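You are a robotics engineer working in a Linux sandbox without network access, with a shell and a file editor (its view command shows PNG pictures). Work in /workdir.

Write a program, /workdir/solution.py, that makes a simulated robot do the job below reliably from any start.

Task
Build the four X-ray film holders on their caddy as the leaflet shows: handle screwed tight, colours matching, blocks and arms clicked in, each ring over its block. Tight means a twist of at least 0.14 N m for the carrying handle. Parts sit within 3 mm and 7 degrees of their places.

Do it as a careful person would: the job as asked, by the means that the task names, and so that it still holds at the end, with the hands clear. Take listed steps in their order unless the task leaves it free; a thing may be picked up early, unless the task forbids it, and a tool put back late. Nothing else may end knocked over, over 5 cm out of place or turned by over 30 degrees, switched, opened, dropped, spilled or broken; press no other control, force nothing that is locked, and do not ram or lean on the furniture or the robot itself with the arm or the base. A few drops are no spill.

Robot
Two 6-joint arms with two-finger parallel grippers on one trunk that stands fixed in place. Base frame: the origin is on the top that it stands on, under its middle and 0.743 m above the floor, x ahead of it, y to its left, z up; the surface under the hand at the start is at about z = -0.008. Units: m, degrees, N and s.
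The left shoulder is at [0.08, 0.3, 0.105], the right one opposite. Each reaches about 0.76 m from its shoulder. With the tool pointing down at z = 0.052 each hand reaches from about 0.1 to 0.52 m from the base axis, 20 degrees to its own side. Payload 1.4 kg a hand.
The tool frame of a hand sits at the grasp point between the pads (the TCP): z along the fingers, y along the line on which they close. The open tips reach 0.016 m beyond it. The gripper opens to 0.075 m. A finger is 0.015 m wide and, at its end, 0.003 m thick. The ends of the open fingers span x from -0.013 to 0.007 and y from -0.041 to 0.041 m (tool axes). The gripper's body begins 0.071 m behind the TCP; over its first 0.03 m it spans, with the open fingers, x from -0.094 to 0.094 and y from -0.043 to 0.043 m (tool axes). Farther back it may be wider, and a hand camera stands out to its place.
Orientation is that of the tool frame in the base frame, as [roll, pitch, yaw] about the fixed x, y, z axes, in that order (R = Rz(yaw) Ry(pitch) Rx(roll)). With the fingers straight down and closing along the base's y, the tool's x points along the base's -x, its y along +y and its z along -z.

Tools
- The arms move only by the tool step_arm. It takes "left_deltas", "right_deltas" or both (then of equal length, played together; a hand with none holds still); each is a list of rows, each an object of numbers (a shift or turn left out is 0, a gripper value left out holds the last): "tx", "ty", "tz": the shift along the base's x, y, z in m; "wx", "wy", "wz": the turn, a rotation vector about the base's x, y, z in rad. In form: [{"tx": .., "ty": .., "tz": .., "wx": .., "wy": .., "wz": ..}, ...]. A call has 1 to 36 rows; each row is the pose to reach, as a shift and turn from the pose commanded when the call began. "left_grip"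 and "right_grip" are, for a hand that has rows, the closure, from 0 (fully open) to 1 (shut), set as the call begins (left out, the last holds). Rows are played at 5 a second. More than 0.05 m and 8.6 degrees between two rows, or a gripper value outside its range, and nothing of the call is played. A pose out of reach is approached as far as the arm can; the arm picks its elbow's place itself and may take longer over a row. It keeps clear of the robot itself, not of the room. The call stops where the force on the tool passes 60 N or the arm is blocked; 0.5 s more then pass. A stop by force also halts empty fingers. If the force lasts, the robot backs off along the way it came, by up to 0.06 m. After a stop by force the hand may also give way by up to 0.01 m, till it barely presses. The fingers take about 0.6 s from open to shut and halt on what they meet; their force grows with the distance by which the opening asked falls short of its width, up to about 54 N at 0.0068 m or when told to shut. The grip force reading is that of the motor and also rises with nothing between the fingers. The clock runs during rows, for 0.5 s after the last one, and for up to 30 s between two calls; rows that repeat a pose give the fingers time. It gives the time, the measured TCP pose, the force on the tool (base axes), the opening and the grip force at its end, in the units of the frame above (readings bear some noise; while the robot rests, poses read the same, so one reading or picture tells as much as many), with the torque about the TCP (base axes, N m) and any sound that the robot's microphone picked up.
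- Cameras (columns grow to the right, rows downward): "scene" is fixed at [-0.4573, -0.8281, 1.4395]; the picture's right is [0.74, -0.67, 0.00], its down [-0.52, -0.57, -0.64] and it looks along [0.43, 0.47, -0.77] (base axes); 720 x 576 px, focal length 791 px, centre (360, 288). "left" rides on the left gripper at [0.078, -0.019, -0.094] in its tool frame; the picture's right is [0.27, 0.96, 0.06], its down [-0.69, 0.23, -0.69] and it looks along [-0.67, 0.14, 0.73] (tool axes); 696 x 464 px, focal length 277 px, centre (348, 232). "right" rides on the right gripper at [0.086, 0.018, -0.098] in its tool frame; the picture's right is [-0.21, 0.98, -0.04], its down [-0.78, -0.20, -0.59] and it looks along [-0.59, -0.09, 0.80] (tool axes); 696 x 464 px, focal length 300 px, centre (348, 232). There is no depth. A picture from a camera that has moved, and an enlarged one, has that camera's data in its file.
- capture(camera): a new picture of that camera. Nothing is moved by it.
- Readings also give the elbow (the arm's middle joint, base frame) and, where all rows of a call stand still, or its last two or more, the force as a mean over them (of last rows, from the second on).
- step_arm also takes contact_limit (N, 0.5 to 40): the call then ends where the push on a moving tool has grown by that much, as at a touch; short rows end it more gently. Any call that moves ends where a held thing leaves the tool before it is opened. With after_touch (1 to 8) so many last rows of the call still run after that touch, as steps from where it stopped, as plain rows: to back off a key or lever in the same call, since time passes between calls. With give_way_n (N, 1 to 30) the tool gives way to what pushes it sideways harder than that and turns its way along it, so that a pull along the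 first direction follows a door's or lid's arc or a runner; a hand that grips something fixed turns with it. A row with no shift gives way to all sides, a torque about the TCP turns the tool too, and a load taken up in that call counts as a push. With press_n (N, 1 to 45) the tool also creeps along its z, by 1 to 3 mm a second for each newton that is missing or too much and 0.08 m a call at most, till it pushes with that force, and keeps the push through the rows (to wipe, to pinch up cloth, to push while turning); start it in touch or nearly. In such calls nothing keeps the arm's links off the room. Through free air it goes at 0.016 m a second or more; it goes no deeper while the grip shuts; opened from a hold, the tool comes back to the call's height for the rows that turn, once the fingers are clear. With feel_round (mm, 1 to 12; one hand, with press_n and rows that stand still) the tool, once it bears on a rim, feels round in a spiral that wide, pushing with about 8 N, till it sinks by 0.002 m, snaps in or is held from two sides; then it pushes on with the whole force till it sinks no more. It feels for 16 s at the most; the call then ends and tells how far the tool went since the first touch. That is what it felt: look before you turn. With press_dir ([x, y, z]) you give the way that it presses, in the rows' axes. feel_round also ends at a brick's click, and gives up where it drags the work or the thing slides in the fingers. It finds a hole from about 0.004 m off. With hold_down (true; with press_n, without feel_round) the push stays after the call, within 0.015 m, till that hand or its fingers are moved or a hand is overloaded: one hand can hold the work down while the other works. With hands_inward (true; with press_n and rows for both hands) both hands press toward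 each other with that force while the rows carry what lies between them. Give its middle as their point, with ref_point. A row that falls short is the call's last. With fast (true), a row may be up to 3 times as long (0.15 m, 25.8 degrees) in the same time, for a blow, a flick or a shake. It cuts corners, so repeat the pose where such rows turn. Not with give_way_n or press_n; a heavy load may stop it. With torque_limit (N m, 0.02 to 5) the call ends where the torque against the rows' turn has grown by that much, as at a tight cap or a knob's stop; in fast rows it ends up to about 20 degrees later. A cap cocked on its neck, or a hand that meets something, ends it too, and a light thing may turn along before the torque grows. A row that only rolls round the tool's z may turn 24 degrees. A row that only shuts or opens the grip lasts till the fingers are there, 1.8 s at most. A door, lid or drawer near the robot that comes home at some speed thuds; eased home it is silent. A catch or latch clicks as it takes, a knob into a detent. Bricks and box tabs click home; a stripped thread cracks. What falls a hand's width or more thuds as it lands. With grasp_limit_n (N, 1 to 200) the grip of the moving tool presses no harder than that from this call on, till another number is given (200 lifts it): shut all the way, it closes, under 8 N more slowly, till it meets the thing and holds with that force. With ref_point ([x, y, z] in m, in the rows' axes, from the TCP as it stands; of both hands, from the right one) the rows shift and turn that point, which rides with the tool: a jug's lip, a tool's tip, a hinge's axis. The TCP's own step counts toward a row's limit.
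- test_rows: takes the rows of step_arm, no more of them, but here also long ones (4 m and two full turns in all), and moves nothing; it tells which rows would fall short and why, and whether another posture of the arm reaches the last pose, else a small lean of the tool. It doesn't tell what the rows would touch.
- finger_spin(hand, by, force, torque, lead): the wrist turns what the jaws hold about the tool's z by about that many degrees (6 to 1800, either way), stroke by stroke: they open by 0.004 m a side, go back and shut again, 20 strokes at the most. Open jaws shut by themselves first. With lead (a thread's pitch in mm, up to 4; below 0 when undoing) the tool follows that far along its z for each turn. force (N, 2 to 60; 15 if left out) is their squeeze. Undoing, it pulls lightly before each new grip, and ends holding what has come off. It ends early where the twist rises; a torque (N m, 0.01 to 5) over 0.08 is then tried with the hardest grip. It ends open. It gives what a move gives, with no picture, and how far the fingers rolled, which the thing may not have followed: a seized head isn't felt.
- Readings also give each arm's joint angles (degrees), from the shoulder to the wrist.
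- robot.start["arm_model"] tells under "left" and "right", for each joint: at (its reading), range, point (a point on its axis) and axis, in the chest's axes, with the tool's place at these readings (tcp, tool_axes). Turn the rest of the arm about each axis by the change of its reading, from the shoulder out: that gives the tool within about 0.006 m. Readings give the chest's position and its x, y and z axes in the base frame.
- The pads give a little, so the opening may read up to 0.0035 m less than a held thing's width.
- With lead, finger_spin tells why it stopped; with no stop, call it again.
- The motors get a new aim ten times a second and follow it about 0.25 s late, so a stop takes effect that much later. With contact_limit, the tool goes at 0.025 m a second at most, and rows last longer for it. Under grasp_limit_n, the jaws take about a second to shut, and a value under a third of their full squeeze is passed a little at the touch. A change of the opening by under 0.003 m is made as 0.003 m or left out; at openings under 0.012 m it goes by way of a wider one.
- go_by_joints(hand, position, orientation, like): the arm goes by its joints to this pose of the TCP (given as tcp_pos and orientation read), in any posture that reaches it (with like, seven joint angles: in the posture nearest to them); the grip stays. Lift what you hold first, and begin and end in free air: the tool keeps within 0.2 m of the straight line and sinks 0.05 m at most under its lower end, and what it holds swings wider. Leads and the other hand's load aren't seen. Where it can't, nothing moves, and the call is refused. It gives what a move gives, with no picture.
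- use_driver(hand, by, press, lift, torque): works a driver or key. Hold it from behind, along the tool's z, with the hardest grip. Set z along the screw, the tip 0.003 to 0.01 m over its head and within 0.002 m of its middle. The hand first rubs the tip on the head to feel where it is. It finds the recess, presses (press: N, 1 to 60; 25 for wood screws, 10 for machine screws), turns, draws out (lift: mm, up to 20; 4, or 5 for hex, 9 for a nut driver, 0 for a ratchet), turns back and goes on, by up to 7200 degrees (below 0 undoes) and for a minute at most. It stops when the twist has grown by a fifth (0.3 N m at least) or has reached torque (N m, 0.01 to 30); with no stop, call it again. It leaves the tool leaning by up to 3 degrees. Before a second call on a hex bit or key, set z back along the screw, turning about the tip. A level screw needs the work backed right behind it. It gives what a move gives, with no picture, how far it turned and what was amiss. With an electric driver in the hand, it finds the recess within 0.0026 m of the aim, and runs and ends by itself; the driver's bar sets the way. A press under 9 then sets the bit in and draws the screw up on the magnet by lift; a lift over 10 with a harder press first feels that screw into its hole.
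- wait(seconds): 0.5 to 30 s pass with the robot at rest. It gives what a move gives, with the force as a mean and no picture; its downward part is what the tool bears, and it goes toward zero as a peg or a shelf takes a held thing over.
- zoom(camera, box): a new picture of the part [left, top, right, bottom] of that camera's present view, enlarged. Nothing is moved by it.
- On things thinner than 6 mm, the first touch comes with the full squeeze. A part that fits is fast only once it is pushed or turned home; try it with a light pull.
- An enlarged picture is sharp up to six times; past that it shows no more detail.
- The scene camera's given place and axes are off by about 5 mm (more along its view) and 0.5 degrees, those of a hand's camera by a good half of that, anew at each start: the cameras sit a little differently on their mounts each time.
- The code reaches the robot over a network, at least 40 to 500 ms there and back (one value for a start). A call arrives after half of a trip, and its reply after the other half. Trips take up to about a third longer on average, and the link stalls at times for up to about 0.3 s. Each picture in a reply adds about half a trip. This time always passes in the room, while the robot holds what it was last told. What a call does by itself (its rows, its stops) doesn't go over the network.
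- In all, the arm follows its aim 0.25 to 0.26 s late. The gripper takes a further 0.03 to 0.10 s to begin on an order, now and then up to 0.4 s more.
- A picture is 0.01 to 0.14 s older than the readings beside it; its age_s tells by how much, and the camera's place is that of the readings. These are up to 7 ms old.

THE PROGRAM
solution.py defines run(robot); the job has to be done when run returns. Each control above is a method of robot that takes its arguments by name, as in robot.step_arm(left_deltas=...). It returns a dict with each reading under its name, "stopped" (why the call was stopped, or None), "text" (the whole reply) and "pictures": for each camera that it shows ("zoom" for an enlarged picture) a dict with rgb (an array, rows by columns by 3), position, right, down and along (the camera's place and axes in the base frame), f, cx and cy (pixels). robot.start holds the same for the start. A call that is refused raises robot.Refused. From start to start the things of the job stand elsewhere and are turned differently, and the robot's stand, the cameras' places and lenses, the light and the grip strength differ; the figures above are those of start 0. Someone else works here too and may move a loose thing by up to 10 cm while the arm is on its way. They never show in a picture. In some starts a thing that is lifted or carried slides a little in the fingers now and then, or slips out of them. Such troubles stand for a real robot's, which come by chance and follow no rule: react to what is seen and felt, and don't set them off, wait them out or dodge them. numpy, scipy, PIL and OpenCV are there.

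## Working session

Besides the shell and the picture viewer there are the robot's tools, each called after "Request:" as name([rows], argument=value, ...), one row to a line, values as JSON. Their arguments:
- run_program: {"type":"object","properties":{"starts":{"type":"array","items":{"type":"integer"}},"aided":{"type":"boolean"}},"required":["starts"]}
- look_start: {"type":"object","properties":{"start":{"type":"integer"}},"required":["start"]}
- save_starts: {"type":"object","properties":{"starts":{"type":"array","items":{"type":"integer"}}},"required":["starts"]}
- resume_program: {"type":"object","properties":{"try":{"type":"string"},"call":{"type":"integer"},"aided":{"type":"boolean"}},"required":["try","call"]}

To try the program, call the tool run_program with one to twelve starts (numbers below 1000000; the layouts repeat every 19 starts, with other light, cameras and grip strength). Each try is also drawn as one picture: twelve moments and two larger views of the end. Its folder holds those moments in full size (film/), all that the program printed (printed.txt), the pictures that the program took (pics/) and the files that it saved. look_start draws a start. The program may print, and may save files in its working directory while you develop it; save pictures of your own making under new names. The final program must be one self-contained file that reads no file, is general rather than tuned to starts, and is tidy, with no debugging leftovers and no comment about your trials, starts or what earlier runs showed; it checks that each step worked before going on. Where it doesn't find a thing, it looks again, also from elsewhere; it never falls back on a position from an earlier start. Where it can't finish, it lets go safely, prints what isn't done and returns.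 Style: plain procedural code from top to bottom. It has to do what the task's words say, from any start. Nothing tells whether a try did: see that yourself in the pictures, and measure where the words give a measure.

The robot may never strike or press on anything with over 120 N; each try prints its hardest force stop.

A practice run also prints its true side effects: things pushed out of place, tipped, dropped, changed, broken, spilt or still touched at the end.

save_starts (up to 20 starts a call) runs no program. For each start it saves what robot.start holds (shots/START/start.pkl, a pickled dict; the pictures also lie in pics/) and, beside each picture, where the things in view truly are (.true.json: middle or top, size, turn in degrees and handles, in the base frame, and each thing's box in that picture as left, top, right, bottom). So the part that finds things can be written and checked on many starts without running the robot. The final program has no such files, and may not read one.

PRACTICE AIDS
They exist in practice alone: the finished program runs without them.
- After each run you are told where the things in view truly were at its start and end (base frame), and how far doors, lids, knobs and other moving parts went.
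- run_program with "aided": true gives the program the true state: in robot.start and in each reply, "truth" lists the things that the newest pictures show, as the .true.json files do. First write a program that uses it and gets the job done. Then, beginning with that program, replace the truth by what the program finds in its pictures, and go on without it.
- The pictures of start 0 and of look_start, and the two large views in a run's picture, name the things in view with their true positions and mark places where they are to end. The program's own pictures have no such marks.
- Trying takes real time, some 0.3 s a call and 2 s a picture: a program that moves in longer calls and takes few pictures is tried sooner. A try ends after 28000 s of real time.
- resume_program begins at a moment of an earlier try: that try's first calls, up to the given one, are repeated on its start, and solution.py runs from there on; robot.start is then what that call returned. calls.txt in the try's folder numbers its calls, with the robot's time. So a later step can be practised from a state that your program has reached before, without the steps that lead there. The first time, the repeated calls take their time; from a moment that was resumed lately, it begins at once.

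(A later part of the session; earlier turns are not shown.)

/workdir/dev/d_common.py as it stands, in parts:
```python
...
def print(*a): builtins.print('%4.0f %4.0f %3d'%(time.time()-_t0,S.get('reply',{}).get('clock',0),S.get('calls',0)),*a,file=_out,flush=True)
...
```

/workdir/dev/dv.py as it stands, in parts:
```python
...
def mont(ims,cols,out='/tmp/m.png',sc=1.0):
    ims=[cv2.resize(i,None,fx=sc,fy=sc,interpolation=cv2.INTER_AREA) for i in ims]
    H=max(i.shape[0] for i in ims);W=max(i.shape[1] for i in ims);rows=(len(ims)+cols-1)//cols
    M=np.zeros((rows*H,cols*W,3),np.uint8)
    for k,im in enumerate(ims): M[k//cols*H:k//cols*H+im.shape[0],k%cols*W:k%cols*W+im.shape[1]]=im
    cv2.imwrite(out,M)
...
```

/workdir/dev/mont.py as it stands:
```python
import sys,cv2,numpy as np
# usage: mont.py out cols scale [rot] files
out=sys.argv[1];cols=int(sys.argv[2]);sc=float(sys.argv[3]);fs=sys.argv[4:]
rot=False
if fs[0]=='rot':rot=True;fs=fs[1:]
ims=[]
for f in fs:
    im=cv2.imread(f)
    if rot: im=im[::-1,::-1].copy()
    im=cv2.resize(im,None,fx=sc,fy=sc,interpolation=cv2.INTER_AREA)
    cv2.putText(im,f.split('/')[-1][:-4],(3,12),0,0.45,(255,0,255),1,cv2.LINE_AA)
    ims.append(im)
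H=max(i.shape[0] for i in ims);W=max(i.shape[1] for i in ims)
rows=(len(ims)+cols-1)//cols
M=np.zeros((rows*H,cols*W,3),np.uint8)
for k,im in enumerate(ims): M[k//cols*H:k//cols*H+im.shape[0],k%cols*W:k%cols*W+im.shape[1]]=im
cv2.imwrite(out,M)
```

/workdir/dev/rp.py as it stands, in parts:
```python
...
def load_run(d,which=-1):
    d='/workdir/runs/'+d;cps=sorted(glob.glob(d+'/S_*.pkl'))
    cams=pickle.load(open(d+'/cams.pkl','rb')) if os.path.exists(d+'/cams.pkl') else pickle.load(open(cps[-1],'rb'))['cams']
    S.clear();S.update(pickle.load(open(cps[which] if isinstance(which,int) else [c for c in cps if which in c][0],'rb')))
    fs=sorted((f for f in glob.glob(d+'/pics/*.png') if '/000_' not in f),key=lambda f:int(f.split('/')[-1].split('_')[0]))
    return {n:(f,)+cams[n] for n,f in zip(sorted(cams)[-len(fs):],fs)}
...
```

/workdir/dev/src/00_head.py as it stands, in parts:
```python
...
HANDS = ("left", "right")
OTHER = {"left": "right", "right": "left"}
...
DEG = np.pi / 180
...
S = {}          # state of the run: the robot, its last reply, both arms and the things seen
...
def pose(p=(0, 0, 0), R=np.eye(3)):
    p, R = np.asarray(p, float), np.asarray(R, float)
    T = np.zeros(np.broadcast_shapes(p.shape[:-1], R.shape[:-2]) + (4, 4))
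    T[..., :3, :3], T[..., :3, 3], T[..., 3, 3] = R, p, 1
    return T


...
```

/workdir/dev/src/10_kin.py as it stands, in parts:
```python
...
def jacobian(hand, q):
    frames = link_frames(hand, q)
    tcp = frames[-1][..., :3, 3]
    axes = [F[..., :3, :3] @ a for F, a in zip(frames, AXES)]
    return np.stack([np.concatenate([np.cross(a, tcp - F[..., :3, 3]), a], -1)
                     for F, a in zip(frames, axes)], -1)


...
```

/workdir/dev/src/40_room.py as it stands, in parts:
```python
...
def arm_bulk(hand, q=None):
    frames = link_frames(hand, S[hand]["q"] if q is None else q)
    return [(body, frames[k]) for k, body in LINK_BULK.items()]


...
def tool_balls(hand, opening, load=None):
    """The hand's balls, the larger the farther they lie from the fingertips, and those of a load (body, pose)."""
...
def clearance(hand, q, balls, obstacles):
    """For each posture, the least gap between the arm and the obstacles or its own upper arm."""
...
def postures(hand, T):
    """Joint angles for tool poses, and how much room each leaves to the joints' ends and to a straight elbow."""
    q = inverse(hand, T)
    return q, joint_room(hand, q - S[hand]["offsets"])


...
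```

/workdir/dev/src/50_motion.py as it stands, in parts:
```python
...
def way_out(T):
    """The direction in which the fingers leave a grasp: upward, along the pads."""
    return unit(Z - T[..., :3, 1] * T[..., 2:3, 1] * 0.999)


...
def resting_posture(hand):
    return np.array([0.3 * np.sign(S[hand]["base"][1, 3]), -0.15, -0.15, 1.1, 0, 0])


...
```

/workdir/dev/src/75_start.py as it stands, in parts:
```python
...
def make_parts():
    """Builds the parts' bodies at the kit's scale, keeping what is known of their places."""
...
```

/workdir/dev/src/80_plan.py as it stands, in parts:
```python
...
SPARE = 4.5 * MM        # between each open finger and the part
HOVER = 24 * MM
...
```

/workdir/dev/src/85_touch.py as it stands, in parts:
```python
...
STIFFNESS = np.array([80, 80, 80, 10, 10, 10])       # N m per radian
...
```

```bash
cd /workdir/dev; ./lg 022_start1 | cut -c1-150 | head -50; ./lg 022_start3 | cut -c1-150 | head -40; tail -n1 ../runs/022*/log.txt | cut -c1-100
```

```text
 119 67 missing []
 119 67 handle
 119 67 plan left w28 lean +23>+23 SEAT [0.0 1.0|0.0 1.0]
 153 86 in [ 0.13 0.42 4.11 -0.07 -0.43 -0.15] [3.2, -3.5, 6.1]
 310 166 !! {'stopped': 'stopped in row 6 (left hand): the held thing left the tool; the commanded pose is now the measured one', 'stopped in row 6 (l
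 325 172 tight 1680.0000000000014 [0.04, 0.08, 0.08, 0.1, 0.0, 0.07, 0.05, 0.03, 0.09, 0.02, 0.07, 0.06, 0.08, 0.07, 0.08, 0.11, -0.02, 0.09, 0.1, 0.0
 330 176 green block
 330 176 plan left w13 lean +37>+37 SEAT [1.0 1.1|0.0 0.0]
 351 187 SETBACK the left arm did not get where it was sent
 356 188 the left arm did not get where it was sent
 360 190 the left arm did not get where it was sent
 361 191 the left arm did not get where it was sent
 362 192 the left arm did not get where it was sent
 364 193 the left arm did not get where it was sent
 365 194 the left arm did not get where it was sent
 366 195 the left arm did not get where it was sent
 368 196 the left arm did not get where it was sent
 370 197 the left arm did not get where it was sent
 371 198 the left arm did not get where it was sent
 372 199 the left arm did not get where it was sent
 373 200 the left arm did not get where it was sent
 374 201 the left arm did not get where it was sent
 377 202 the left arm did not get where it was sent
 381 203 the left arm did not get where it was sent
 386 204 the left arm did not get where it was sent
 390 205 the left arm did not get where it was sent
 394 206 SETBACK the left arm did not get where it was sent
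 397 207 the left arm did not get where it was sent
 399 208 the left arm did not get where it was sent
 401 209 the left arm did not get where it was sent
 404 213 plan left w13 lean +38>+37 SEAT [0.2 0.9|0.0 0.0]
 439 230 in [ 0.11 -0.4 1.35 0.08 -0.45 0.13] [0.0, -1.3, 4.8]
 455 239 red block
 455 239 plan left w20 lean -30>-30 SEAT [0.1 0.4|0.0 0.0]
 478 253 SETBACK the red block is not seen in the fingers
 495 263 tips [-0.34 -0.26 4.22 -0.21 -0.21 -0.2 ] [3.6, -0.6, 7.0]
 519 276 tips [ 0.3 -0.48 4.18 -0.2 -0.24 0.3 ] [2.3, 0.0, 7.3]
 541 288 tips [ 1.18 -0.87 4.01 -0.33 -0.64 0.04] [4.2, -1.4, 6.8]
 568 302 tips [-0.73 0.22 4.16 0.17 -0.11 0.01] [3.6, -0.9, 7.4]
 592 315 tips [ 0.84 -1.59 3.99 -0.05 -0.27 0.03] [5.3, -2.7, 8.7]
 616 328 tips [ 0.67 -0.62 4.2 0.02 -0.55 0.1 ] [3.4, -0.7, 7.8]
 640 341 tips [ 0.51 0.11 4.12 -0.12 -0.21 0.36] [4.2, -0.5, 8.3]
 665 354 tips [ 0.95 -1.13 4.01 -0.19 -0.25 0.31] [5.2, -1.3, 7.0]
 686 366 tips [ 1.67 -0.46 4.09 -0.41 -0.6 0.35] [3.5, -0.8, 7.7]
 710 379 tips [ 1.17 0.23 4.26 -0.09 -0.51 0.4 ] [4.5, 0.0, 8.5]
 735 392 tips [ 1.08 -0.93 3.81 -0.22 -0.19 0.02] [4.2, -1.2, 7.7]
 759 405 tips [ 0.76 -0.32 4.45 -0.12 -0.39 0.41] [4.4, -0.9, 6.5]
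 784 418 tips [ 1.38 0.05 4.78 0.04 -0.34 -0.05] [4.3, -0.3, 6.7]
 808 431 tips [ 0.4 -0.19 4.24 -0.01 -0.23 0. ] [3.2, -0.2, 7.2]
 832 444 tips [ 1.05 -0.05 4.28 -0.26 -0.33 0.2 ] [3.2, -0.8, 7.9]
 157 82 missing []
 157 82 handle
 157 82 plan left w28 lean +30>+30 SEAT [0.1 1.1|0.0 1.1]
 198 101 in [ 0.6 0.18 2.76 -0.06 -0.62 -0.22] [1.9, -3.8, 6.3]
 330 161 tight 1252.5000000000002 [0.13, 0.09, 0.08, 0.06, 0.08, 0.05, 0.08, 0.09, 0.09, 0.11, 0.1, 0.1, 0.12, 0.07, 0.1, 0.12, 0.11, 0.06, 0.1, 0.07,
 334 164 SETBACK the left arm can't reach that far
 334 164 plan left w28 lean +22>+23 tbl(19,-4,t0) [0.0 3.1|0.0 1.1]
 345 167 SETBACK the handle lies otherwise than it did
 345 167 green block
 345 167 plan left w20 lean +7>+8 SEAT [0.3 0.1|0.0 0.1]
 393 189 in [ 0.11 -0.28 0.74 -0.1 -0.13 0.12] [2.3, -5.8, 6.6]
 403 195 red block
 403 195 plan right w20 lean +7>+7 SEAT [0.0 0.0|0.0 0.0]
 445 213 in [-0.03 0.16 0.87 0.1 0.15 0. ] [2.1, 4.2, 5.2]
 460 221 yellow block
 460 221 plan right w20 lean +46>+45 SEAT [0.1 0.7|0.0 0.0]
 497 239 in [ 0.32 0.15 1.31 0.16 -0.25 -0.05] [0.5, -0.3, 3.6]
 512 247 blue block
 512 247 SETBACK the blue block can't be held where it lies
 513 248 SETBACK the blue block can't be held where it lies
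 514 249 SETBACK the blue block can't be held where it lies
 516 250 SETBACK the blue block can't be held where it lies
 517 251 SETBACK the blue block can't be held where it lies
 518 252 SETBACK the blue block can't be held where it lies
 520 253 SETBACK the blue block can't be held where it lies
 521 254 SETBACK the blue block can't be held where it lies
 521 254 SETBACK the blue block can't be held where it lies
 521 254 SETBACK the blue block can't be held where it lies
 521 254 SETBACK the blue block can't be held where it lies
 521 254 SETBACK the blue block can't be held where it lies
 521 254 SETBACK the blue block can't be held where it lies
 521 254 SETBACK the blue block can't be held where it lies
 521 254 SETBACK the blue block can't be held where it lies
 521 254 SETBACK the blue block can't be held where it lies
 521 254 SETBACK the blue block can't be held where it lies
 521 254 SETBACK the blue block can't be held where it lies
 521 254 SETBACK the blue block can't be held where it lies
 521 254 SETBACK the blue block can't be held where it lies
 521 254 Not done: the blue block could not be fitted
==> ../runs/022_start1/log.txt <==
1337  944 504 Not done: the red block could not be fitted

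==> ../runs/022_start12/log.txt <==
1960 1467 673    seat [0.56 1.43 0.34 2.39 0.18 0.4 ]

==> ../runs/022_start17/log.txt <==
3091 3070 1243 Not done: the handle could not be fitted

==> ../runs/022_start3/log.txt <==
 658  521 254 Not done: the blue block could not be fitted
```

```bash
cd /workdir/dev; ./lg 022_start17 68 95 | cut -c1-110; ls ../runs/022_start17/ov | tr '\n' ' ' | cut -c1-250; ls ../runs/022_start17/pics | sed -n '90,110p' | tr '\n' ' '; grep -A3 -E '^== (88|89|90|93)$' ../runs/022_start17/texts.txt | cut -c1-420
```

```text
68 cal 10 [322.02 163.77 18.79] 0.9294 3.3
68 missing []
68 handle
68 plan left w28 lean +15>+15 SEAT [0.0 0.9|0.0 0.9]
71 fit ['handle'] 0.91 0.00 [373.3 288.21 6.76] up [0.01 0. 1. ]
71 seen [-3.08 0.03 3.62 0.04 -0.53 1.71] open 35.0 35.0
72 line [-0.06 -0.91 0.38] [-0.11 0.19 0.45 -0.34 0.13 0.78] [ 1.1 0.23 -4.35 4.12 -1.7 -1.7 ]
73 down [-0.17 -0.58 -0.75 0.29 -0.11 0.04]
74 shut [-0.38 -0.58 -0.83 0.3 -0.1 -0.06] open 24.4 26.0
78 hand [ 8.01 -1.35 0.03 0.47 5.29 -0.06] 0.46
78 work [ 0.19 0.29 0.17 -0.01 -0.04 0.15] 0.98
79 line [ 7.95 -3.24 9.95] [-0.15 0.79 1.67 -0.31 -0.05 0.51] [ 1.13 0.41 -4.5 4.09 -1.71 -1.67]
80 line [ 1.51 -1.5 2.91] [-0.2 1.17 1.31 -0.12 0.18 0.53] [ 1.13 0.41 -4.5 4.09 -1.71 -1.67]
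81 line [ 1.03 -1.51 2.7 ] [-0.27 1.18 1.58 -0.26 0.37 0.46] [ 1.13 0.41 -4.5 4.09 -1.71 -1.67]
82 line [ 1.6 -1.72 2.51] [-0.15 1.73 1.18 0.21 0.29 0.48] [ 1.13 0.41 -4.5 4.09 -1.71 -1.67]
83 line [ 1.25 -0.67 1.91] [-0.27 1.53 1.45 -0. 0.34 0.39] [ 1.13 0.41 -4.5 4.09 -1.71 -1.67]
85 work [-1.16 0.78 -1.55 -0. 0.08 -0.15] 0.98
85 miss [ 2.41 -1.45 17.86] [-0.28 -0.49 0.1 ]
86 line [ 2.19 -1.94 3.24] [-0.06 1.53 1.83 -0.07 0.23 0.44] [ 1.13 0.39 -4.48 4.08 -1.71 -1.67]
87 line [ 1.47 -1.67 1.41] [-0.11 1.44 2.02 -0.02 0.41 0.43] [ 1.13 0.39 -4.48 4.08 -1.71 -1.67]
88 line [ 1.18 -0.48 -1.98] [-0.1 1.74 1.08 0.82 0.27 0.52] [ 1.13 0.39 -4.48 4.08 -1.71 -1.67]
89 line [-0.99 -0.76 -2.29] [-0.26 0.92 1.74 0.21 0.75 0.26] [ 1.13 0.39 -4.48 4.08 -1.71 -1.67]
90 line [ 0.41 -0.71 -2.77] [-0.05 1.27 1.05 0.95 0.48 0.22] [ 1.13 0.39 -4.48 4.08 -1.71 -1.67]
92 work [ 0.83 -0.96 -0.17 -0.02 -0. 0.32] 0.14
92 SETBACK the caddy is not where it was
95 the left arm did not get where it was sent
0006.jpg 0027.jpg 0031.jpg 0032.jpg 0033.jpg 0034.jpg 0035.jpg 0036.jpg 0046.jpg 0047.jpg 0048.jpg 0049.jpg 0050.jpg 0053.jpg 0054.jpg 0055.jpg 0071.jpg 0077.jpg 0084.jpg 0128.jpg 0133.jpg 0136.jpg 0139.jpg 0143.jpg 0145.jpg 0148.jpg 0152.jpg 0156.jp
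089_zoom.png 096_zoom.json 096_zoom.png 097_left.json 097_left.png 1001_right.json 1001_right.png 1003_zoom.json 1003_zoom.png 1006_left.json 1006_left.png 1008_left.json 1008_left.png 1010_zoom.json 1010_zoom.png 1012_zoom.json 1012_zoom.png 1014_left.json 1014_left.png 1016_left.json 1016_left.png == 88
clock: 159.7
left_tcp_pos: [0.3256, 0.1631, 0.1485]
left_orientation: [179.5, 21.0, 177.9]
--
== 89
clock: 162.5
left_tcp_pos: [0.3256, 0.1626, 0.1482]
left_orientation: [179.5, 20.0, 177.6]
--
== 90
clock: 165.3
left_tcp_pos: [0.3255, 0.1625, 0.1478]
left_orientation: [179.3, 20.7, 177.5]
--
== 93
clock: 167.2
left_tcp_pos: [0.3269, 0.1623, 0.153]
left_orientation: [179.3, 20.5, 177.5]
```

View /workdir/runs/022_start12/film.png

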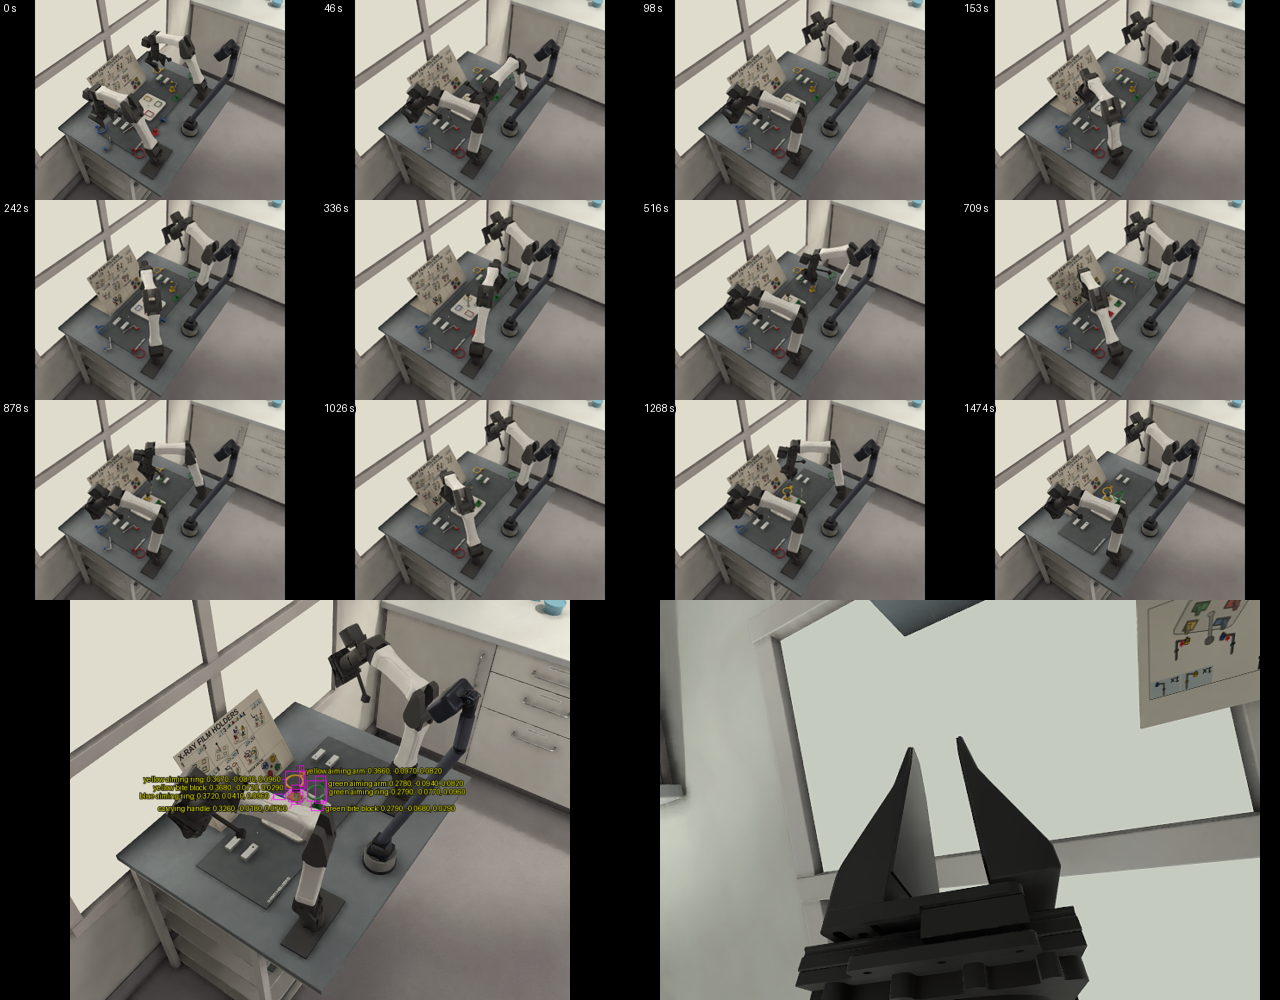

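```bash
cd /workdir/runs/022_start17; ls pics | grep png | sort -n | sed -n '36,52p' | tr '\n' ' '; ls film; python3 - <<'EOF'
import pickle,numpy as np
np.set_printoptions(precision=2,suppress=True,linewidth=200)
for r in pickle.load(open('rec.pkl','rb')):
    if 72<=r[0]<=98: print(r[0],r[4],r[5],r[7])
EOF
python3 ../../dev/mont.py /tmp/m.png 3 0.65 ov/0071.jpg ov/0077.jpg ov/0084.jpg pics/096_zoom.png pics/097_left.png film/01*
```

```text
069_zoom.png 072_left.png 073_zoom.png 075_left.png 076_zoom.png 080_right.png 081_zoom.png 084_right.png 085_zoom.png 089_zoom.png 096_zoom.png 097_left.png 105_zoom.png 106_left.png 114_zoom.png 115_left.png 153_right.png 00_0s.png
01_81s.png
02_140s.png
03_279s.png
04_549s.png
05_764s.png
06_1056s.png
07_1306s.png
08_1807s.png
09_2476s.png
10_2746s.png
11_3073s.png
72 [ 0.3   0.1   2.4  -0.06  0.1   0.06] 0.035 0.1
73 [ 0.6  -0.4   1.5  -0.01  0.04  0.03] 0.035 0.0
74 [ 0.6  -0.1   1.7   0.    0.05  0.04] 0.0244 58.7
75 [-3.1  -0.1  -3.2  -0.03 -0.06  0.02] 0.0238 59.1
76 [ 4.9  -1.1   2.8  -0.01  0.02 -0.08] 0.0238 59.2
79 [ 3.9  -0.7  10.1   0.07  0.2   0.  ] 0.0238 59.2
80 [ 1.3  -0.8  10.4   0.11  0.14  0.06] 0.0238 58.4
81 [ 1.1  -0.3  12.   -0.02  0.09  0.04] 0.0238 58.9
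82 [ 2.   -1.1  13.9  -0.04  0.16  0.07] 0.0238 59.0
83 [ 0.1  -0.9  16.6   0.07  0.1   0.06] 0.0238 58.8
86 [-0.8  -0.2  18.2  -0.25  0.09  0.03] 0.0238 58.7
87 [-0.9   0.   22.7  -0.15  0.07  0.03] 0.0238 58.7
88 [-2.1   0.1  24.2  -0.03  0.03  0.03] 0.0238 58.7
89 [-1.    1.2  27.4  -0.17  0.03  0.04] 0.0238 59.2
90 [-1.9   0.2  30.   -0.12  0.06  0.07] 0.0238 59.1
93 [-4.1   1.3  16.   -0.22 -0.06  0.02] 0.0238 58.9
94 [-1.4   0.4  19.   -0.09  0.03  0.01] 0.0238 59.4
95 [ 9.8   3.8  16.5  -0.29  0.29 -0.01] 0.0242 58.7
96 [ 9.8   2.8   9.6  -0.13 -0.13  0.11] 0.0341 5.5
97 [-0.4   3.2  -1.9  -0.05 -0.01 -0.03] 0.033 0.1
98 [ 1.2  -2.5   0.4  -0.1   0.02 -0.01] 0.033 0.0
```

View /tmp/m.png

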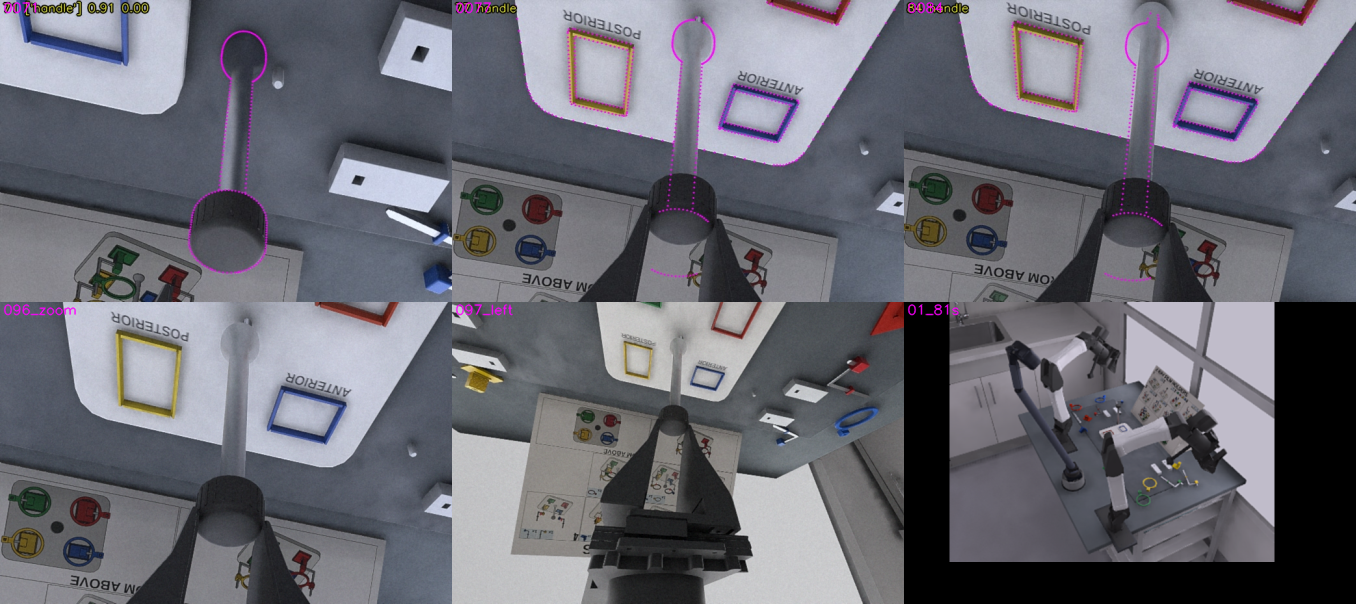

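```bash
cd /workdir/dev; ./lg 022_start1 176 187 | cut -c1-75;  ./lg 022_start1 239 275 | cut -c1-90; cd ../runs/022_start1;  grep tight log.txt | cut -c200-600; cat > ../../dev/rec <<'EOF'
#!/usr/bin/env python3
import pickle,numpy as np,sys
np.set_printoptions(precision=2,suppress=True,linewidth=200)
for r in pickle.load(open('/workdir/runs/%s/rec.pkl'%sys.argv[1],'rb')):
    if int(sys.argv[2])<=r[0]<=int(sys.argv[3]): print(r[0],' '.join(str(r[4]).split()),r[5],r[7])
EOF
chmod +x ../../dev/rec; ls ov | tr '\n' ' ' | cut -c130-400
```

```text
176 green block
176 plan left w13 lean +37>+37 SEAT [1.0 1.1|0.0 0.0]
178 fit ['green block'] 0.63 0.00 [ 220.89 -213.18 -3.41] up [-0.01 -0. 1. 
178 fit ['green block'] 0.63 0.12 [ 220.95 -213.17 -3.45] up [-0.01 -0. 1. 
178 seen [ 1.2 1.57 -1.51 0.21 -0.04 0.41] open 21.3 21.1
179 line [1.25 1.15 0.09] [-0.71 0.13 0.21 -0.46 0.94 0.57] [ 1.14 0.84 -5.
180 line [ 1.95 -0.14 -0.83] [-0.81 -0.01 0.22 -0.18 0.76 0.46] [ 1.14 0.84
181 line [-0.88 -0. -2.27] [-0.69 0.31 -0.76 0.49 1. 0.23] [ 1.14 0.84 -5.6
182 down [-0.87 -0.1 11.57 -0.03 0.16 -0.29]
183 down [-0.87 -0.1 11.57 -0.03 0.16 -0.29]
184 down [-0.87 -0.1 11.63 -0.04 0.16 -0.29]
185 shut [-0.98 -0.09 11.44 0.01 0.17 -0.32] open 11.0 12.1
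187 SETBACK the left arm did not get where it was sent
239 red block
239 plan left w20 lean -30>-30 SEAT [0.1 0.4|0.0 0.0]
242 fit ['red block'] 1.00 0.00 [166.27 181.23 -8.59] up [-0.01 0. 1. ]
242 seen [-0.6 0.74 0.85 0.09 0.94 -0.08] open 27.4 27.6
243 line [ 0.67 0.5 -0.95] [-0.58 0.4 0.41 -0.15 0.36 -0.21] [ 1.14 -2.29 -1.84 4.14 -1.68
244 down [ 0.47 0.11 0.45 0.09 -0.54 0.27]
245 shut [ 0.38 0.2 0.33 0.11 -0.5 0.21] open 17.9 18.6
249 hand [-0.21 0.01 0.49 0. -0.16 0.19] 0.52
249 work [-1.28 -0.16 -0.26 -0.06 -0.02 0.03] 0.95
250 line [ 1.28 0.16 -0.43] [-0.27 0.33 0.62 -0.28 -0.07 -0.1 ] [ 1.13 -1.98 -2.22 4.22 -1
251 line [ 0.59 -0.42 -1.69] [-0.33 0.03 0.43 0.21 0.19 -0.02] [ 1.13 -1.98 -2.22 4.22 -1.
253 hand [10.99 -0.26 -0.41 -0.31 21.6 -0.03] 0.09
253 SETBACK the red block is not seen in the fingers
260 work [ 0.67 -0.02 -0.09 0.01 -0.01 -0.08] 0.96
261 line [ 2.33 -1.53 -0.75] [-0.43 0.26 0.41 0.32 0.48 -0.09] [ 1.13 -0.74 -3.07 3.81 -1.
262 line [-0.45 0.26 0.29] [-0.42 0.3 0.44 0.02 0.49 -0.34] [ 1.13 -0.74 -3.07 3.81 -1.7 1
263 tips [-0.34 -0.26 4.22 -0.21 -0.21 -0.2 ] [3.6, -0.6, 7.0]
264 push 12 [ 0.88 2.32 -2.03 0.93 -0.25 -0.11] [-2.6, 1.7, 8.9]
265 push 22 [ 0.87 3.09 -3.45 1.26 -0.34 -0.14] [-0.9, 0.8, 20.1]
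266 push 30 [-0.51 4.18 -6.79 1.66 0.08 -0.18] [-0.7, 0.2, 28.1]
267 push 37 [-1.12 4.57 -9.59 1.91 0.24 -0.18] [-2.1, 2.1, 34.2]
268 push 43 [ -1.02 4.95 -10.4 2.02 0.21 -0.18] [-1.5, 0.5, 40.3]
269 push 48 [ -1.02 4.87 -10.8 2.04 0.22 -0.19] [0.8, 0.3, 46.6]
273 work [-0.04 -0.05 -0.17 0.04 -0.02 0. ] 0.95
274 line [ 2.09 -0.8 0.99] [-0.45 0.33 0.72 -0.17 0.37 -0.29] [ 1.13 -0.74 -3.07 3.81 -1.7
275 line [ 0.52 -0.16 0.16] [-0.47 0.37 0.62 -0.14 0.39 -0.03] [ 1.13 -0.74 -3.07 3.81 -1.
, 0.12, 0.05, 0.09, 0.08, 0.06, 0.14, 0.56, -0.01, 0.6, 0.49]
1.jpg 0054.jpg 0069.jpg 0075.jpg 0081.jpg 0084.jpg 0178.jpg 0213.jpg 0215.jpg 0223.jpg 0228.jpg 0242.jpg 0248.jpg 
```

```bash
cd /workdir/dev; ./rec 022_start1 160 187;  ./rec 022_start1 249 258; cd ../runs/022_start1; cat > ../../dev/pic <<'EOF'
#!/usr/bin/env python3
# pic RUN call... -> file names of the pictures taken at those calls (overlay if there is one, raw with suffix r)
import sys,os,glob
d='/workdir/runs/'+sys.argv[1]
calls=[int(l.split()[0]) for l in open(d+'/calls.txt') if l.split() and l.split()[0].isdigit() and l.split()[-1] in('capture','zoom')]
fs=sorted([f for f in glob.glob(d+'/pics/*.png') if not os.path.basename(f).startswith('000_')],key=lambda f:int(os.path.basename(f).split('_')[0]))
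m=dict(zip(calls[-len(fs):],fs))
for c in sys.argv[2:]:
    n=int(c.rstrip('r'));o=d+'/ov/%04d.jpg'%n
    print(o if os.path.exists(o) and not c.endswith('r') else m[n])
EOF
chmod +x ../../dev/pic; cd ../../dev; cat > show <<'EOF'
#!/bin/sh
# show cols scale RUN calls...
c=$1;s=$2;shift;shift; python3 /workdir/dev/mont.py /tmp/m.png $c $s $(/workdir/dev/pic "$@")
EOF
chmod +x show; ./show 3 0.6 022_start1 84 178 213 248 252 260
```

```text
160 [-1.4 0.4 0.2 0.05 -0.02 0.02] 0.0418 0.0
161 [-0.2 2.6 -0.3 -0.05 0.06 -0.05] 0.0418 0.0
162 [ 0.4 0.1 1.1 -0.03 0.08 0.01] 0.0418 0.0
163 [ 0.8 -1. 1.9 0.04 0.04 -0.03] 0.0247 33.7
164 [ 2.8 -2.6 5.9 -0.05 0.14 0.14] 0.0247 33.8
165 [-6.6 3.1 1.3 0.01 -0.24 0.56] 0.0243 32.5
166 [-0.1 -0.2 0.5 -0.03 0.02 -0.01] 0.0 42.7
167 [ 0. 0.2 -0.4 -0.02 0.04 0. ] 0.0426 0.1
168 [-0.9 3. -0.6 -0.04 0. -0.05] 0.0426 0.0
169 [ 1.3 -0.7 1.4 0. 0.04 -0.04] 0.0426 0.0
170 [ 0.1 0.7 1.5 0.07 -0.01 0.03] 0.0243 55.4
171 [-0.4 -2.5 5.1 0.18 0. 0.6 ] 0.0243 55.7
172 [-5.4 3.3 0. 0.03 -0.04 0.49] 0.0243 56.0
173 [-1.7 0.8 0.2 0.02 0.03 0.02] 0.0243 55.6
174 [-0.7 0.1 1. -0.01 -0.07 0.02] 0.0243 55.9
175 [-0.6 0.5 -0.5 -0.01 -0.03 -0.05] 0.0353 0.0
176 [-6.7 6.6 -5.4 -0.04 0. 0.01] 0.0353 0.0
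177 [ 0.3 9.2 -2. -0.08 0.04 -0.05] 0.0213 0.1
179 [-0.1 -3. 0.8 0.02 0.08 -0.03] 0.0213 0.0
180 [ 0.6 -1.9 1.2 0. 0.04 -0.02] 0.0213 0.0
181 [ 1.5 -8.5 4.2 0.08 0.31 -0.01] 0.0213 0.0
182 [ 1.1 -6.7 3.9 0.09 0.44 -0.03] 0.0213 0.0
183 [ 2.1 -7.6 4.3 0.1 0.43 -0.03] 0.0213 0.1
184 [ 2. -6.9 3.3 0.12 0.4 0.01] 0.0213 0.1
185 [0.6 0.9 1.2 0.09 0.48 0. ] 0.011 55.3
186 [ 0.4 7.2 -1.5 -0.06 0.04 -0.04] 0.011 56.1
187 [ 0.9 -5.8 1.8 0.02 -0.03 0.07] 0.011 55.9
250 [ 0.8 1.3 1.5 -0.01 0.06 -0.04] 0.0179 56.4
251 [-1.2 2.3 0.6 0.01 -0.01 -0.01] 0.0179 56.1
254 [-2.8 1.1 0.2 0.03 0.05 -0.02] 0.0179 55.7
255 [-1.3 0.3 1. 0.02 0. -0.02] 0.0277 0.0
256 [ 0.3 -0.1 -2.3 -0.05 -0.02 -0.03] 0.0277 0.1
257 [-0.4 0.8 -2.6 -0.05 -0.04 -0.02] 0.0277 0.1
258 [ 0.3 0.8 -1.4 -0.03 -0.06 -0.01] 0.0277 0.0
```

View /tmp/m.png

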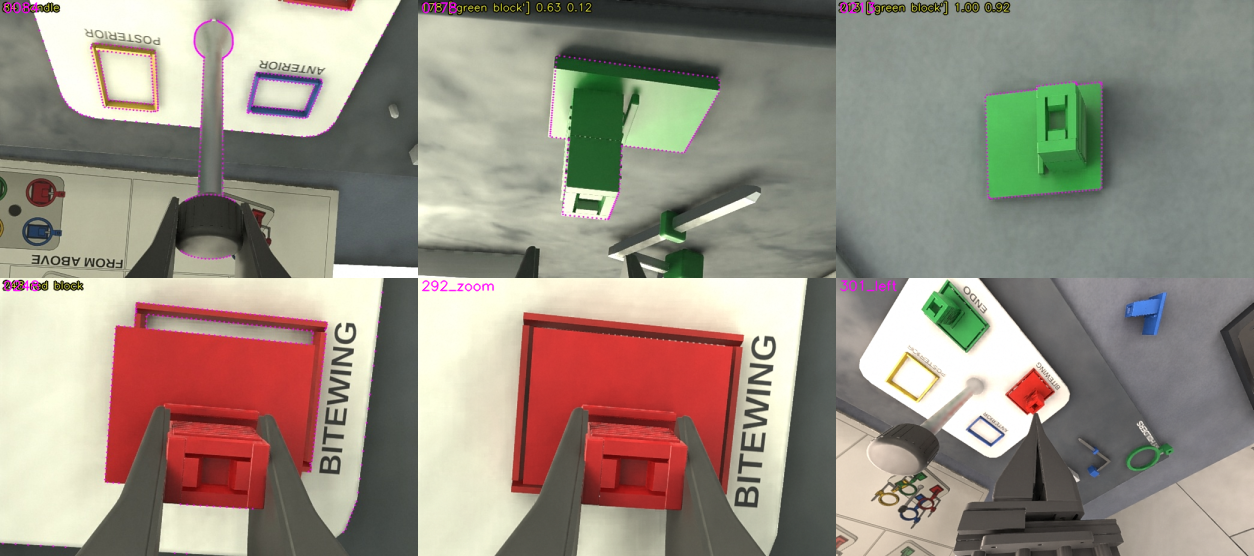

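```bash
cd /workdir/runs/022_start1; awk '/^== 182$/,/^== 183$/' texts.txt | grep -v -E '^(right|chest)' | cut -c1-400; cat ../022*/texts.txt | grep -v -E '^(==|left_|right_|chest|clock|truth|$)' | sed -E 's/[-0-9.]+/N/g' | sort | uniq -c | sort -rn | cut -c1-330 | head -20; grep '!!' log.txt | grep -v snap | cut -c1-250 | head -5
```

```text
== 182
clock: 343.6
left_tcp_pos: [0.2133, -0.2213, 0.0445]
left_orientation: [-179.5, 38.2, 168.7]
left_wrist_force: [1.1, -6.7, 3.9]
left_torque: [0.09, 0.44, -0.03]
left_opening: 0.0213
left_grasp_force: 0.0
left_joint angles: [80.3, 57.3, 0.0, 40.6, 65.7, 125.0, 63.6]
left_elbow: [0.1011, 0.061, 0.2482]
left hand out of reach, approached as far as the arm can: row 2 (row 2: the arm would meet the robot's body; short by 0.003 m and 0.0 degrees)
left joints allow a turn about the tool's z of: [20.0, -10.0]
== 183
   1311 left joints allow a turn about the tool's z of: [N, N]
    515 right joints allow a turn about the tool's z of: [N, N]
     12 heard: snap
      9 left hand out of reach, approached as far as the arm can: row N (row N: joint N at its end (N is at the shoulder); short by N m and N degrees)
      3 left hand out of reach, approached as far as the arm can: row N (row N: the arm would meet the robot's body; short by N m and N degrees)
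      2 left hand out of reach, approached as far as the arm can: row N (row N: joint N, N at its end (N is at the shoulder); short by N m and N degrees)
      1 stopped in row N (left hand): the held thing left the tool; the commanded pose is now the measured one
 386  310 166    !! {'stopped': 'stopped in row 6 (left hand): the held thing left the tool; the commanded pose is now the measured one', 'stopped in row 6 (left hand)': 'the held thing left the tool; the commanded pose is now the measured one'}
```

```bash
cd /workdir/dev; cat rp.py; cat > /tmp/a.py <<'EOF'
exec(open('rp.py').read())
import glob
for run in ('022_start12','022_start3','022_start1'):
    S.update(pickle.load(open(glob.glob('/workdir/runs/%s/S_*stock.pkl'%run)[0],'rb')))
    R=pickle.load(open('/workdir/runs/%s/rec.pkl'%run,'rb'))
    for h in HANDS:
        E=np.array([np.r_[r[0],((r[2]-r[3])+jacobian(h,r[3]).T@r[4]/STIFFNESS)/DEG] for r in R if r[1]==h])
        print(run,h,len(E),'noise',np.nanmedian(np.abs(np.diff(E[:,1:],axis=0)),0)*1.05)
        for c in np.array_split(E,4): print('  ',int(c[0,0]),np.nanmedian(c[:,1:],0))
EOF
python3 /tmp/a.py
```

```text
# replay helpers: load_run(dir, checkpoint tag) -> sets S, returns {call: picture record}; get(P,n) -> picture, sets arm, held part and things' poses
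exec(open('/workdir/dev/dv.py').read())
U=np.repeat([1000,57.3],3)
def load_run(d,which=-1):
    d='/workdir/runs/'+d;cps=sorted(glob.glob(d+'/S_*.pkl'))
    cams=pickle.load(open(d+'/cams.pkl','rb')) if os.path.exists(d+'/cams.pkl') else pickle.load(open(cps[-1],'rb'))['cams']
    S.clear();S.update(pickle.load(open(cps[which] if isinstance(which,int) else [c for c in cps if which in c][0],'rb')))
    fs=sorted((f for f in glob.glob(d+'/pics/*.png') if '/000_' not in f),key=lambda f:int(f.split('/')[-1].split('_')[0]))
    return {n:(f,)+cams[n] for n,f in zip(sorted(cams)[-len(fs):],fs)}
def get(P,n):
    f,h,q,cam,op=P[n][:5];p=load_png(f);p.update(camera=cam,h=h,n=n,wide='zoom' not in f);S[h].update(q=q,opening=op);S[OTHER[h]]['q']=resting_posture(OTHER[h])
    if len(P[n])>5:
        held,Ts=P[n][5:];S[OTHER[h]]['held']=None;S[h]['held']=held and S['things'][held[0]]
        if held: S[h]['held']['in_hand']=held[1]
        for k,T in Ts.items(): S['things'][k]['T']=T
    return p
022_start12 left 374 noise [0.24 0.37 0.45 2.4  0.7  0.47]
   1 [-0.03  0.1   0.57  0.98 -0.09 -0.28]
   157 [-0.02  0.06  0.05 -0.33  0.26  0.08]
   310 [ 0.07 -0.14  0.02 -0.51  0.13 -0.04]
   508 [-0.01 -0.07 -0.05 -0.07 -0.02  0.05]
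022_start12 right 127 noise [0.17 0.37 0.43 2.44 0.86 0.42]
   2 [ 0.32 -0.12  0.07 -0.93 -0.22  0.17]
   264 [-0.07  0.18 -0.12 -0.34  0.14  0.15]
   393 [ 0.05 -0.09  0.26  0.13 -0.27  0.27]
   568 [-0.05 -0.15  0.24 -0.4   0.23  0.23]
022_start3 left 119 noise [0.28 0.86 0.71 5.75 0.73 0.73]
   1 [-0.03 -0.05 -0.12 -1.39  0.07  0.23]
   101 [-0.36  1.01 -0.21  5.91 -0.2  -0.08]
   131 [-0.24  0.93 -0.44  4.13 -0.27 -0.27]
   161 [-0.31 -0.22 -0.41 -2.56  0.15 -0.03]
022_start3 right 66 noise [0.22 0.51 0.5  3.14 0.66 0.49]
   2 [ 0.13 -0.32  0.33 -0.35  0.52  0.37]
   83 [ 0.21 -0.72  0.25 -1.34  0.46  0.19]
   219 [ 0.24 -0.16 -0.25 -0.21  0.5   0.3 ]
   240 [0.45 0.04 0.18 2.81 0.49 0.36]
022_start1 left 414 noise [0.22 0.45 0.56 3.29 0.79 0.59]
   1 [ 0.04  0.28  0.31  1.3  -0.26 -0.01]
   164 [-0.05  0.1   0.18  0.35  0.06  0.27]
   283 [0.   0.03 0.06 0.25 0.53 0.2 ]
   395 [-0.12 -0.02  0.15  0.77  0.67  0.17]
022_start1 right 11 noise [0.27 0.51 0.59 4.75 2.61 0.65]
   2 [-0.01 -0.84  0.59 -0.44  0.96 -0.03]
   8 [0.02 0.15 0.67 0.62 0.63 0.4 ]
   47 [ 0.3  -0.47  0.06 -2.29 -2.21  0.85]
   58 [-0.1  -0.17  0.7   0.66  0.74 -0.04]
```

```bash
cd /workdir/dev; for r in 12 17 1 3; do awk '/^== /{c=$2} /joint angles/{if($0~/^left/)a=$0} /out of reach/{print "'$r'",c,substr(a,19),substr($0,58,130)}' ../runs/022_start$r/texts.txt; done; cat > /tmp/a.py <<'EOF'
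exec(open('rp.py').read())
load_run('022_start1','0176_green')
R={r[0]:r for r in pickle.load(open('/workdir/runs/022_start1/rec.pkl','rb'))}
q=R[183][3][None];b=tool_balls('left',0.021)
for n in ('mast','right foot','left foot'): print(n,clearance('left',q,b,[(S['things'][n]['body'],S['things'][n]['T'])]))
for o in arm_bulk('right'): print(clearance('left',q,b,[o]))
print(S['left']['limits']/DEG)
EOF
python3 /tmp/a.py
```

```text
1 182  [80.3, 57.3, 0.0, 40.6, 65.7, 125.0, 63.6]  row 2 (row 2: the arm would meet the robot's body; short by 0.003 m and 0.0 degrees)
1 183  [80.3, 57.3, 0.0, 40.6, 65.7, 125.0, 63.6]  row 2 (row 2: the arm would meet the robot's body; short by 0.006 m and 0.0 degrees)
1 184  [80.3, 57.3, 0.0, 40.6, 65.7, 125.0, 63.6]  row 2 (row 2: the arm would meet the robot's body; short by 0.006 m and 0.0 degrees)
1 191  [68.1, -11.5, 0.0, 85.4, 87.3, 86.4, -0.6]  row 2 (row 2: joint 4 at its end (1 is at the shoulder); short by 0.011 m and 4.0 degrees)
1 192  [68.0, -11.2, 0.0, 84.0, 87.6, 87.1, -1.3]  row 1 (row 1: joint 4 at its end (1 is at the shoulder); short by 0.007 m and 1.0 degrees)
1 194  [88.0, -33.4, 0.0, 96.6, 87.4, 98.5, 68.7]  row 3 (row 3: joint 4 at its end (1 is at the shoulder); short by 0.014 m and 6.0 degrees)
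1 195  [97.4, -27.9, 0.0, 96.9, 87.5, 105.5, 95.7]  row 4 (row 4: joint 4 at its end (1 is at the shoulder); short by 0.007 m and 4.0 degrees)
1 198  [97.5, -34.5, 0.0, 103.4, 87.5, 110.6, 112.2]  row 4 (row 4: joint 4 at its end (1 is at the shoulder); short by 0.011 m and 8.0 degrees)
1 199  [98.2, -33.9, 0.0, 101.3, 87.4, 112.2, 111.1]  row 2 (row 2: joint 4 at its end (1 is at the shoulder); short by 0.018 m and 4.0 degrees)
1 200  [100.5, -33.3, 0.0, 101.0, 87.4, 113.5, 111.9]  row 1 (row 1: joint 4 at its end (1 is at the shoulder); short by 0.009 m and 1.0 degrees)
1 201  [103.2, -32.3, 0.0, 100.7, 87.5, 114.3, 111.6]  row 2 (row 2: joint 4 at its end (1 is at the shoulder); short by 0.014 m and 4.0 degrees)
1 208  [-4.5, -34.0, 0.0, 131.8, 87.5, 57.7, 90.7]  row 7 (row 7: joint 4 at its end (1 is at the shoulder); short by 0.02 m and 7.0 degrees)
1 209  [38.8, -36.4, 0.0, 116.2, 86.9, 78.0, 117.5]  row 6 (row 6: joint 4, 6 at its end (1 is at the shoulder); short by 0.005 m and 1.0 degrees)
1 210  [39.2, -36.2, 0.0, 115.6, 87.2, 78.2, 117.7]  row 1 (row 1: joint 4, 6 at its end (1 is at the shoulder); short by 0.017 m and 6.0 degrees)
mast [0.02]
right foot [0.02]
left foot [0.03]
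[0.01]
[0.03]
[0.03]
[0.03]
[[-125.  -88.  -62.  -88.  -75. -118.]
 [ 125.  118.   85.   88.   75.  118.]]
```

```bash
cd /workdir/dev; cat > why.py <<'EOF'
# why.py RUN TAG PART : which constraints rule out the grasps of a part where it lies
exec(open('rp.py').read())
load_run(sys.argv[1],sys.argv[2]);make_parts();p=S['things'][sys.argv[3]];np.set_printoptions(precision=1)
print(p['T'][:3]*[100,100,100,1000])
for h in HANDS:
    G,W=p['grasps'][:2];T=p['T']@G;q,room=postures(h,T);ok=(room>-2*DEG)&(T[:,2,2]<0)&(np.abs(T[:,2,1])<.65)
    print(h,ok.sum())
    rows=[]
    for g in np.flatnonzero(ok):
        b=tool_balls(h,W[g]+2*SPARE);tips=b[:,2]>-.016
        obs={n:[(t['body'],t['T'])] for n,t in S['things'].items() if t['T'] is not None};obs['other']=arm_bulk(OTHER[h],resting_posture(OTHER[h]));obs['self']=[]
        gs={n:clearance(h,q[g][None],b,o)[0]*1000 for n,o in obs.items()};n=min(gs,key=lambda n:(gs[n],n!='self'))
        r2=postures(h,pose(HOVER*way_out(T[g]))@T[g])[1]
        rows.append((gs[n],'w%.0f lean %.0f room %.0f %.0f gap %s %.1f'%(W[g]*1000,-np.arcsin(T[g,2,0])/DEG,room[g]/DEG,r2/DEG,n,gs[n]),q[g]/DEG))
    for r in sorted(rows,key=lambda r:-r[0])[:int(sys.argv[4])]: print('  ',r[1],r[2])
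EOF
python3 why.py 022_start3 0247_blue "blue block" 7; cat bench_plan.py; head -c 900 dv.py
```

```text
[[ 49.4   9.9 -86.4 191.8]
 [ 86.9  -5.9  49.1 252.4]
 [ -0.3 -99.3 -11.5   5.3]]
left 204
   w39 lean -31 room 18 13 gap self -2.3 [-24.3  20.7  32.4  68.4   2.4   4.7]
   w39 lean -31 room 19 13 gap self -4.6 [-24.2  20.2  33.4  67.9   2.5   4.8]
   w39 lean -38 room 13 8 gap board -4.9 [-24.5  26.9  28.9  73.2   2.9   4.2]
   w39 lean -31 room 19 14 gap self -6.2 [-24.2  20.1  34.4  67.    2.5   4.8]
   w39 lean -31 room 18 12 gap self -6.3 [-24.2  19.4  33.5  68.7   2.5   4.8]
   w39 lean -38 room 13 8 gap board -8.7 [-24.6  28.2  27.8  72.9   2.8   4.1]
   w39 lean -38 room 14 9 gap board -9.1 [-24.6  27.7  28.8  72.5   2.9   4.2]
right 0
exec(open('/workdir/dev/rp.py').read())
def gdesc(G,w,T):
    t=T@G;return 'w%.0f lean%+.0f'%(w/S['scale']*1000,-np.arcsin(t[2,0])/DEG)
for d in sys.argv[1:]:
    load_run(d,'stock');make_parts();print(d)
    for n in ORDER:
        p=S['things'][n];out=[];t0=time.time()
        for k in range(5):
            if p['T'] is None: break
            try: h,G,w,stop=plan_move(p)
            except Setback as e: out.append(str(e));break
            to=seat_of(p) if stop is None else stop['release']
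            out.append('%s %s>%s %s[%.1f %.1f|%.1f %.1f]'%(h[0],gdesc(G,w,p['T']),gdesc(G,w,to).split('lean')[1],'' if stop is None else stop['stand'] or 'tbl(%d,%d,t%d)'%(*to[:2,3]*100,norm(offset(to,stop['rest'])[3:])/DEG+.5),*S['dev'][:4]))
            if stop is None: break
            p['T']=stop['rest']
        p['T']=seat_of(p);print('  %-12s %2.0fs'%(n,time.time()-t0),'; '.join(out),flush=True)
import glob,json,pickle,time,sys,os
for f in sorted(glob.glob('/workdir/dev/src/*.py')): exec(compile(open(f).read(),f,'exec'))
np.set_printoptions(precision=2,suppress=True,linewidth=200)
def load_png(f):
    j=json.load(open(f[:-4]+'.json'));j['rgb']=cv2.imread(f)[:,:,::-1].copy();return shot_pic(j)
def shot_pic(j,T=None):
    if T is None:
        R=Rotation.from_matrix(np.array([j['right'],j['down'],j['along']]).T).as_matrix();T=pose(j['position'],R)
    p=prepared(j,T);p['rgb']=j['rgb'];return p
def draw(pic,items,screens=[],im=None):
    im=pic['rgb'][:,:,::-1].copy() if im is None else im
    for body,T in items:
        i,o,c=outline(pic,body,T,screens,2000)
        for u in project(pic,place(T,body['at'][i]))[0]: cv2.circle(im,(int(u[0]*8),int(u[1]*8)),8,(255,0,255),-1,cv2.LINE_AA,3)
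    return im
def mont(ims,cols,out='/tmp/m.png',sc=1.0):
    ims=[cv2.resize(i,None,fx=sc,fy=sc
```

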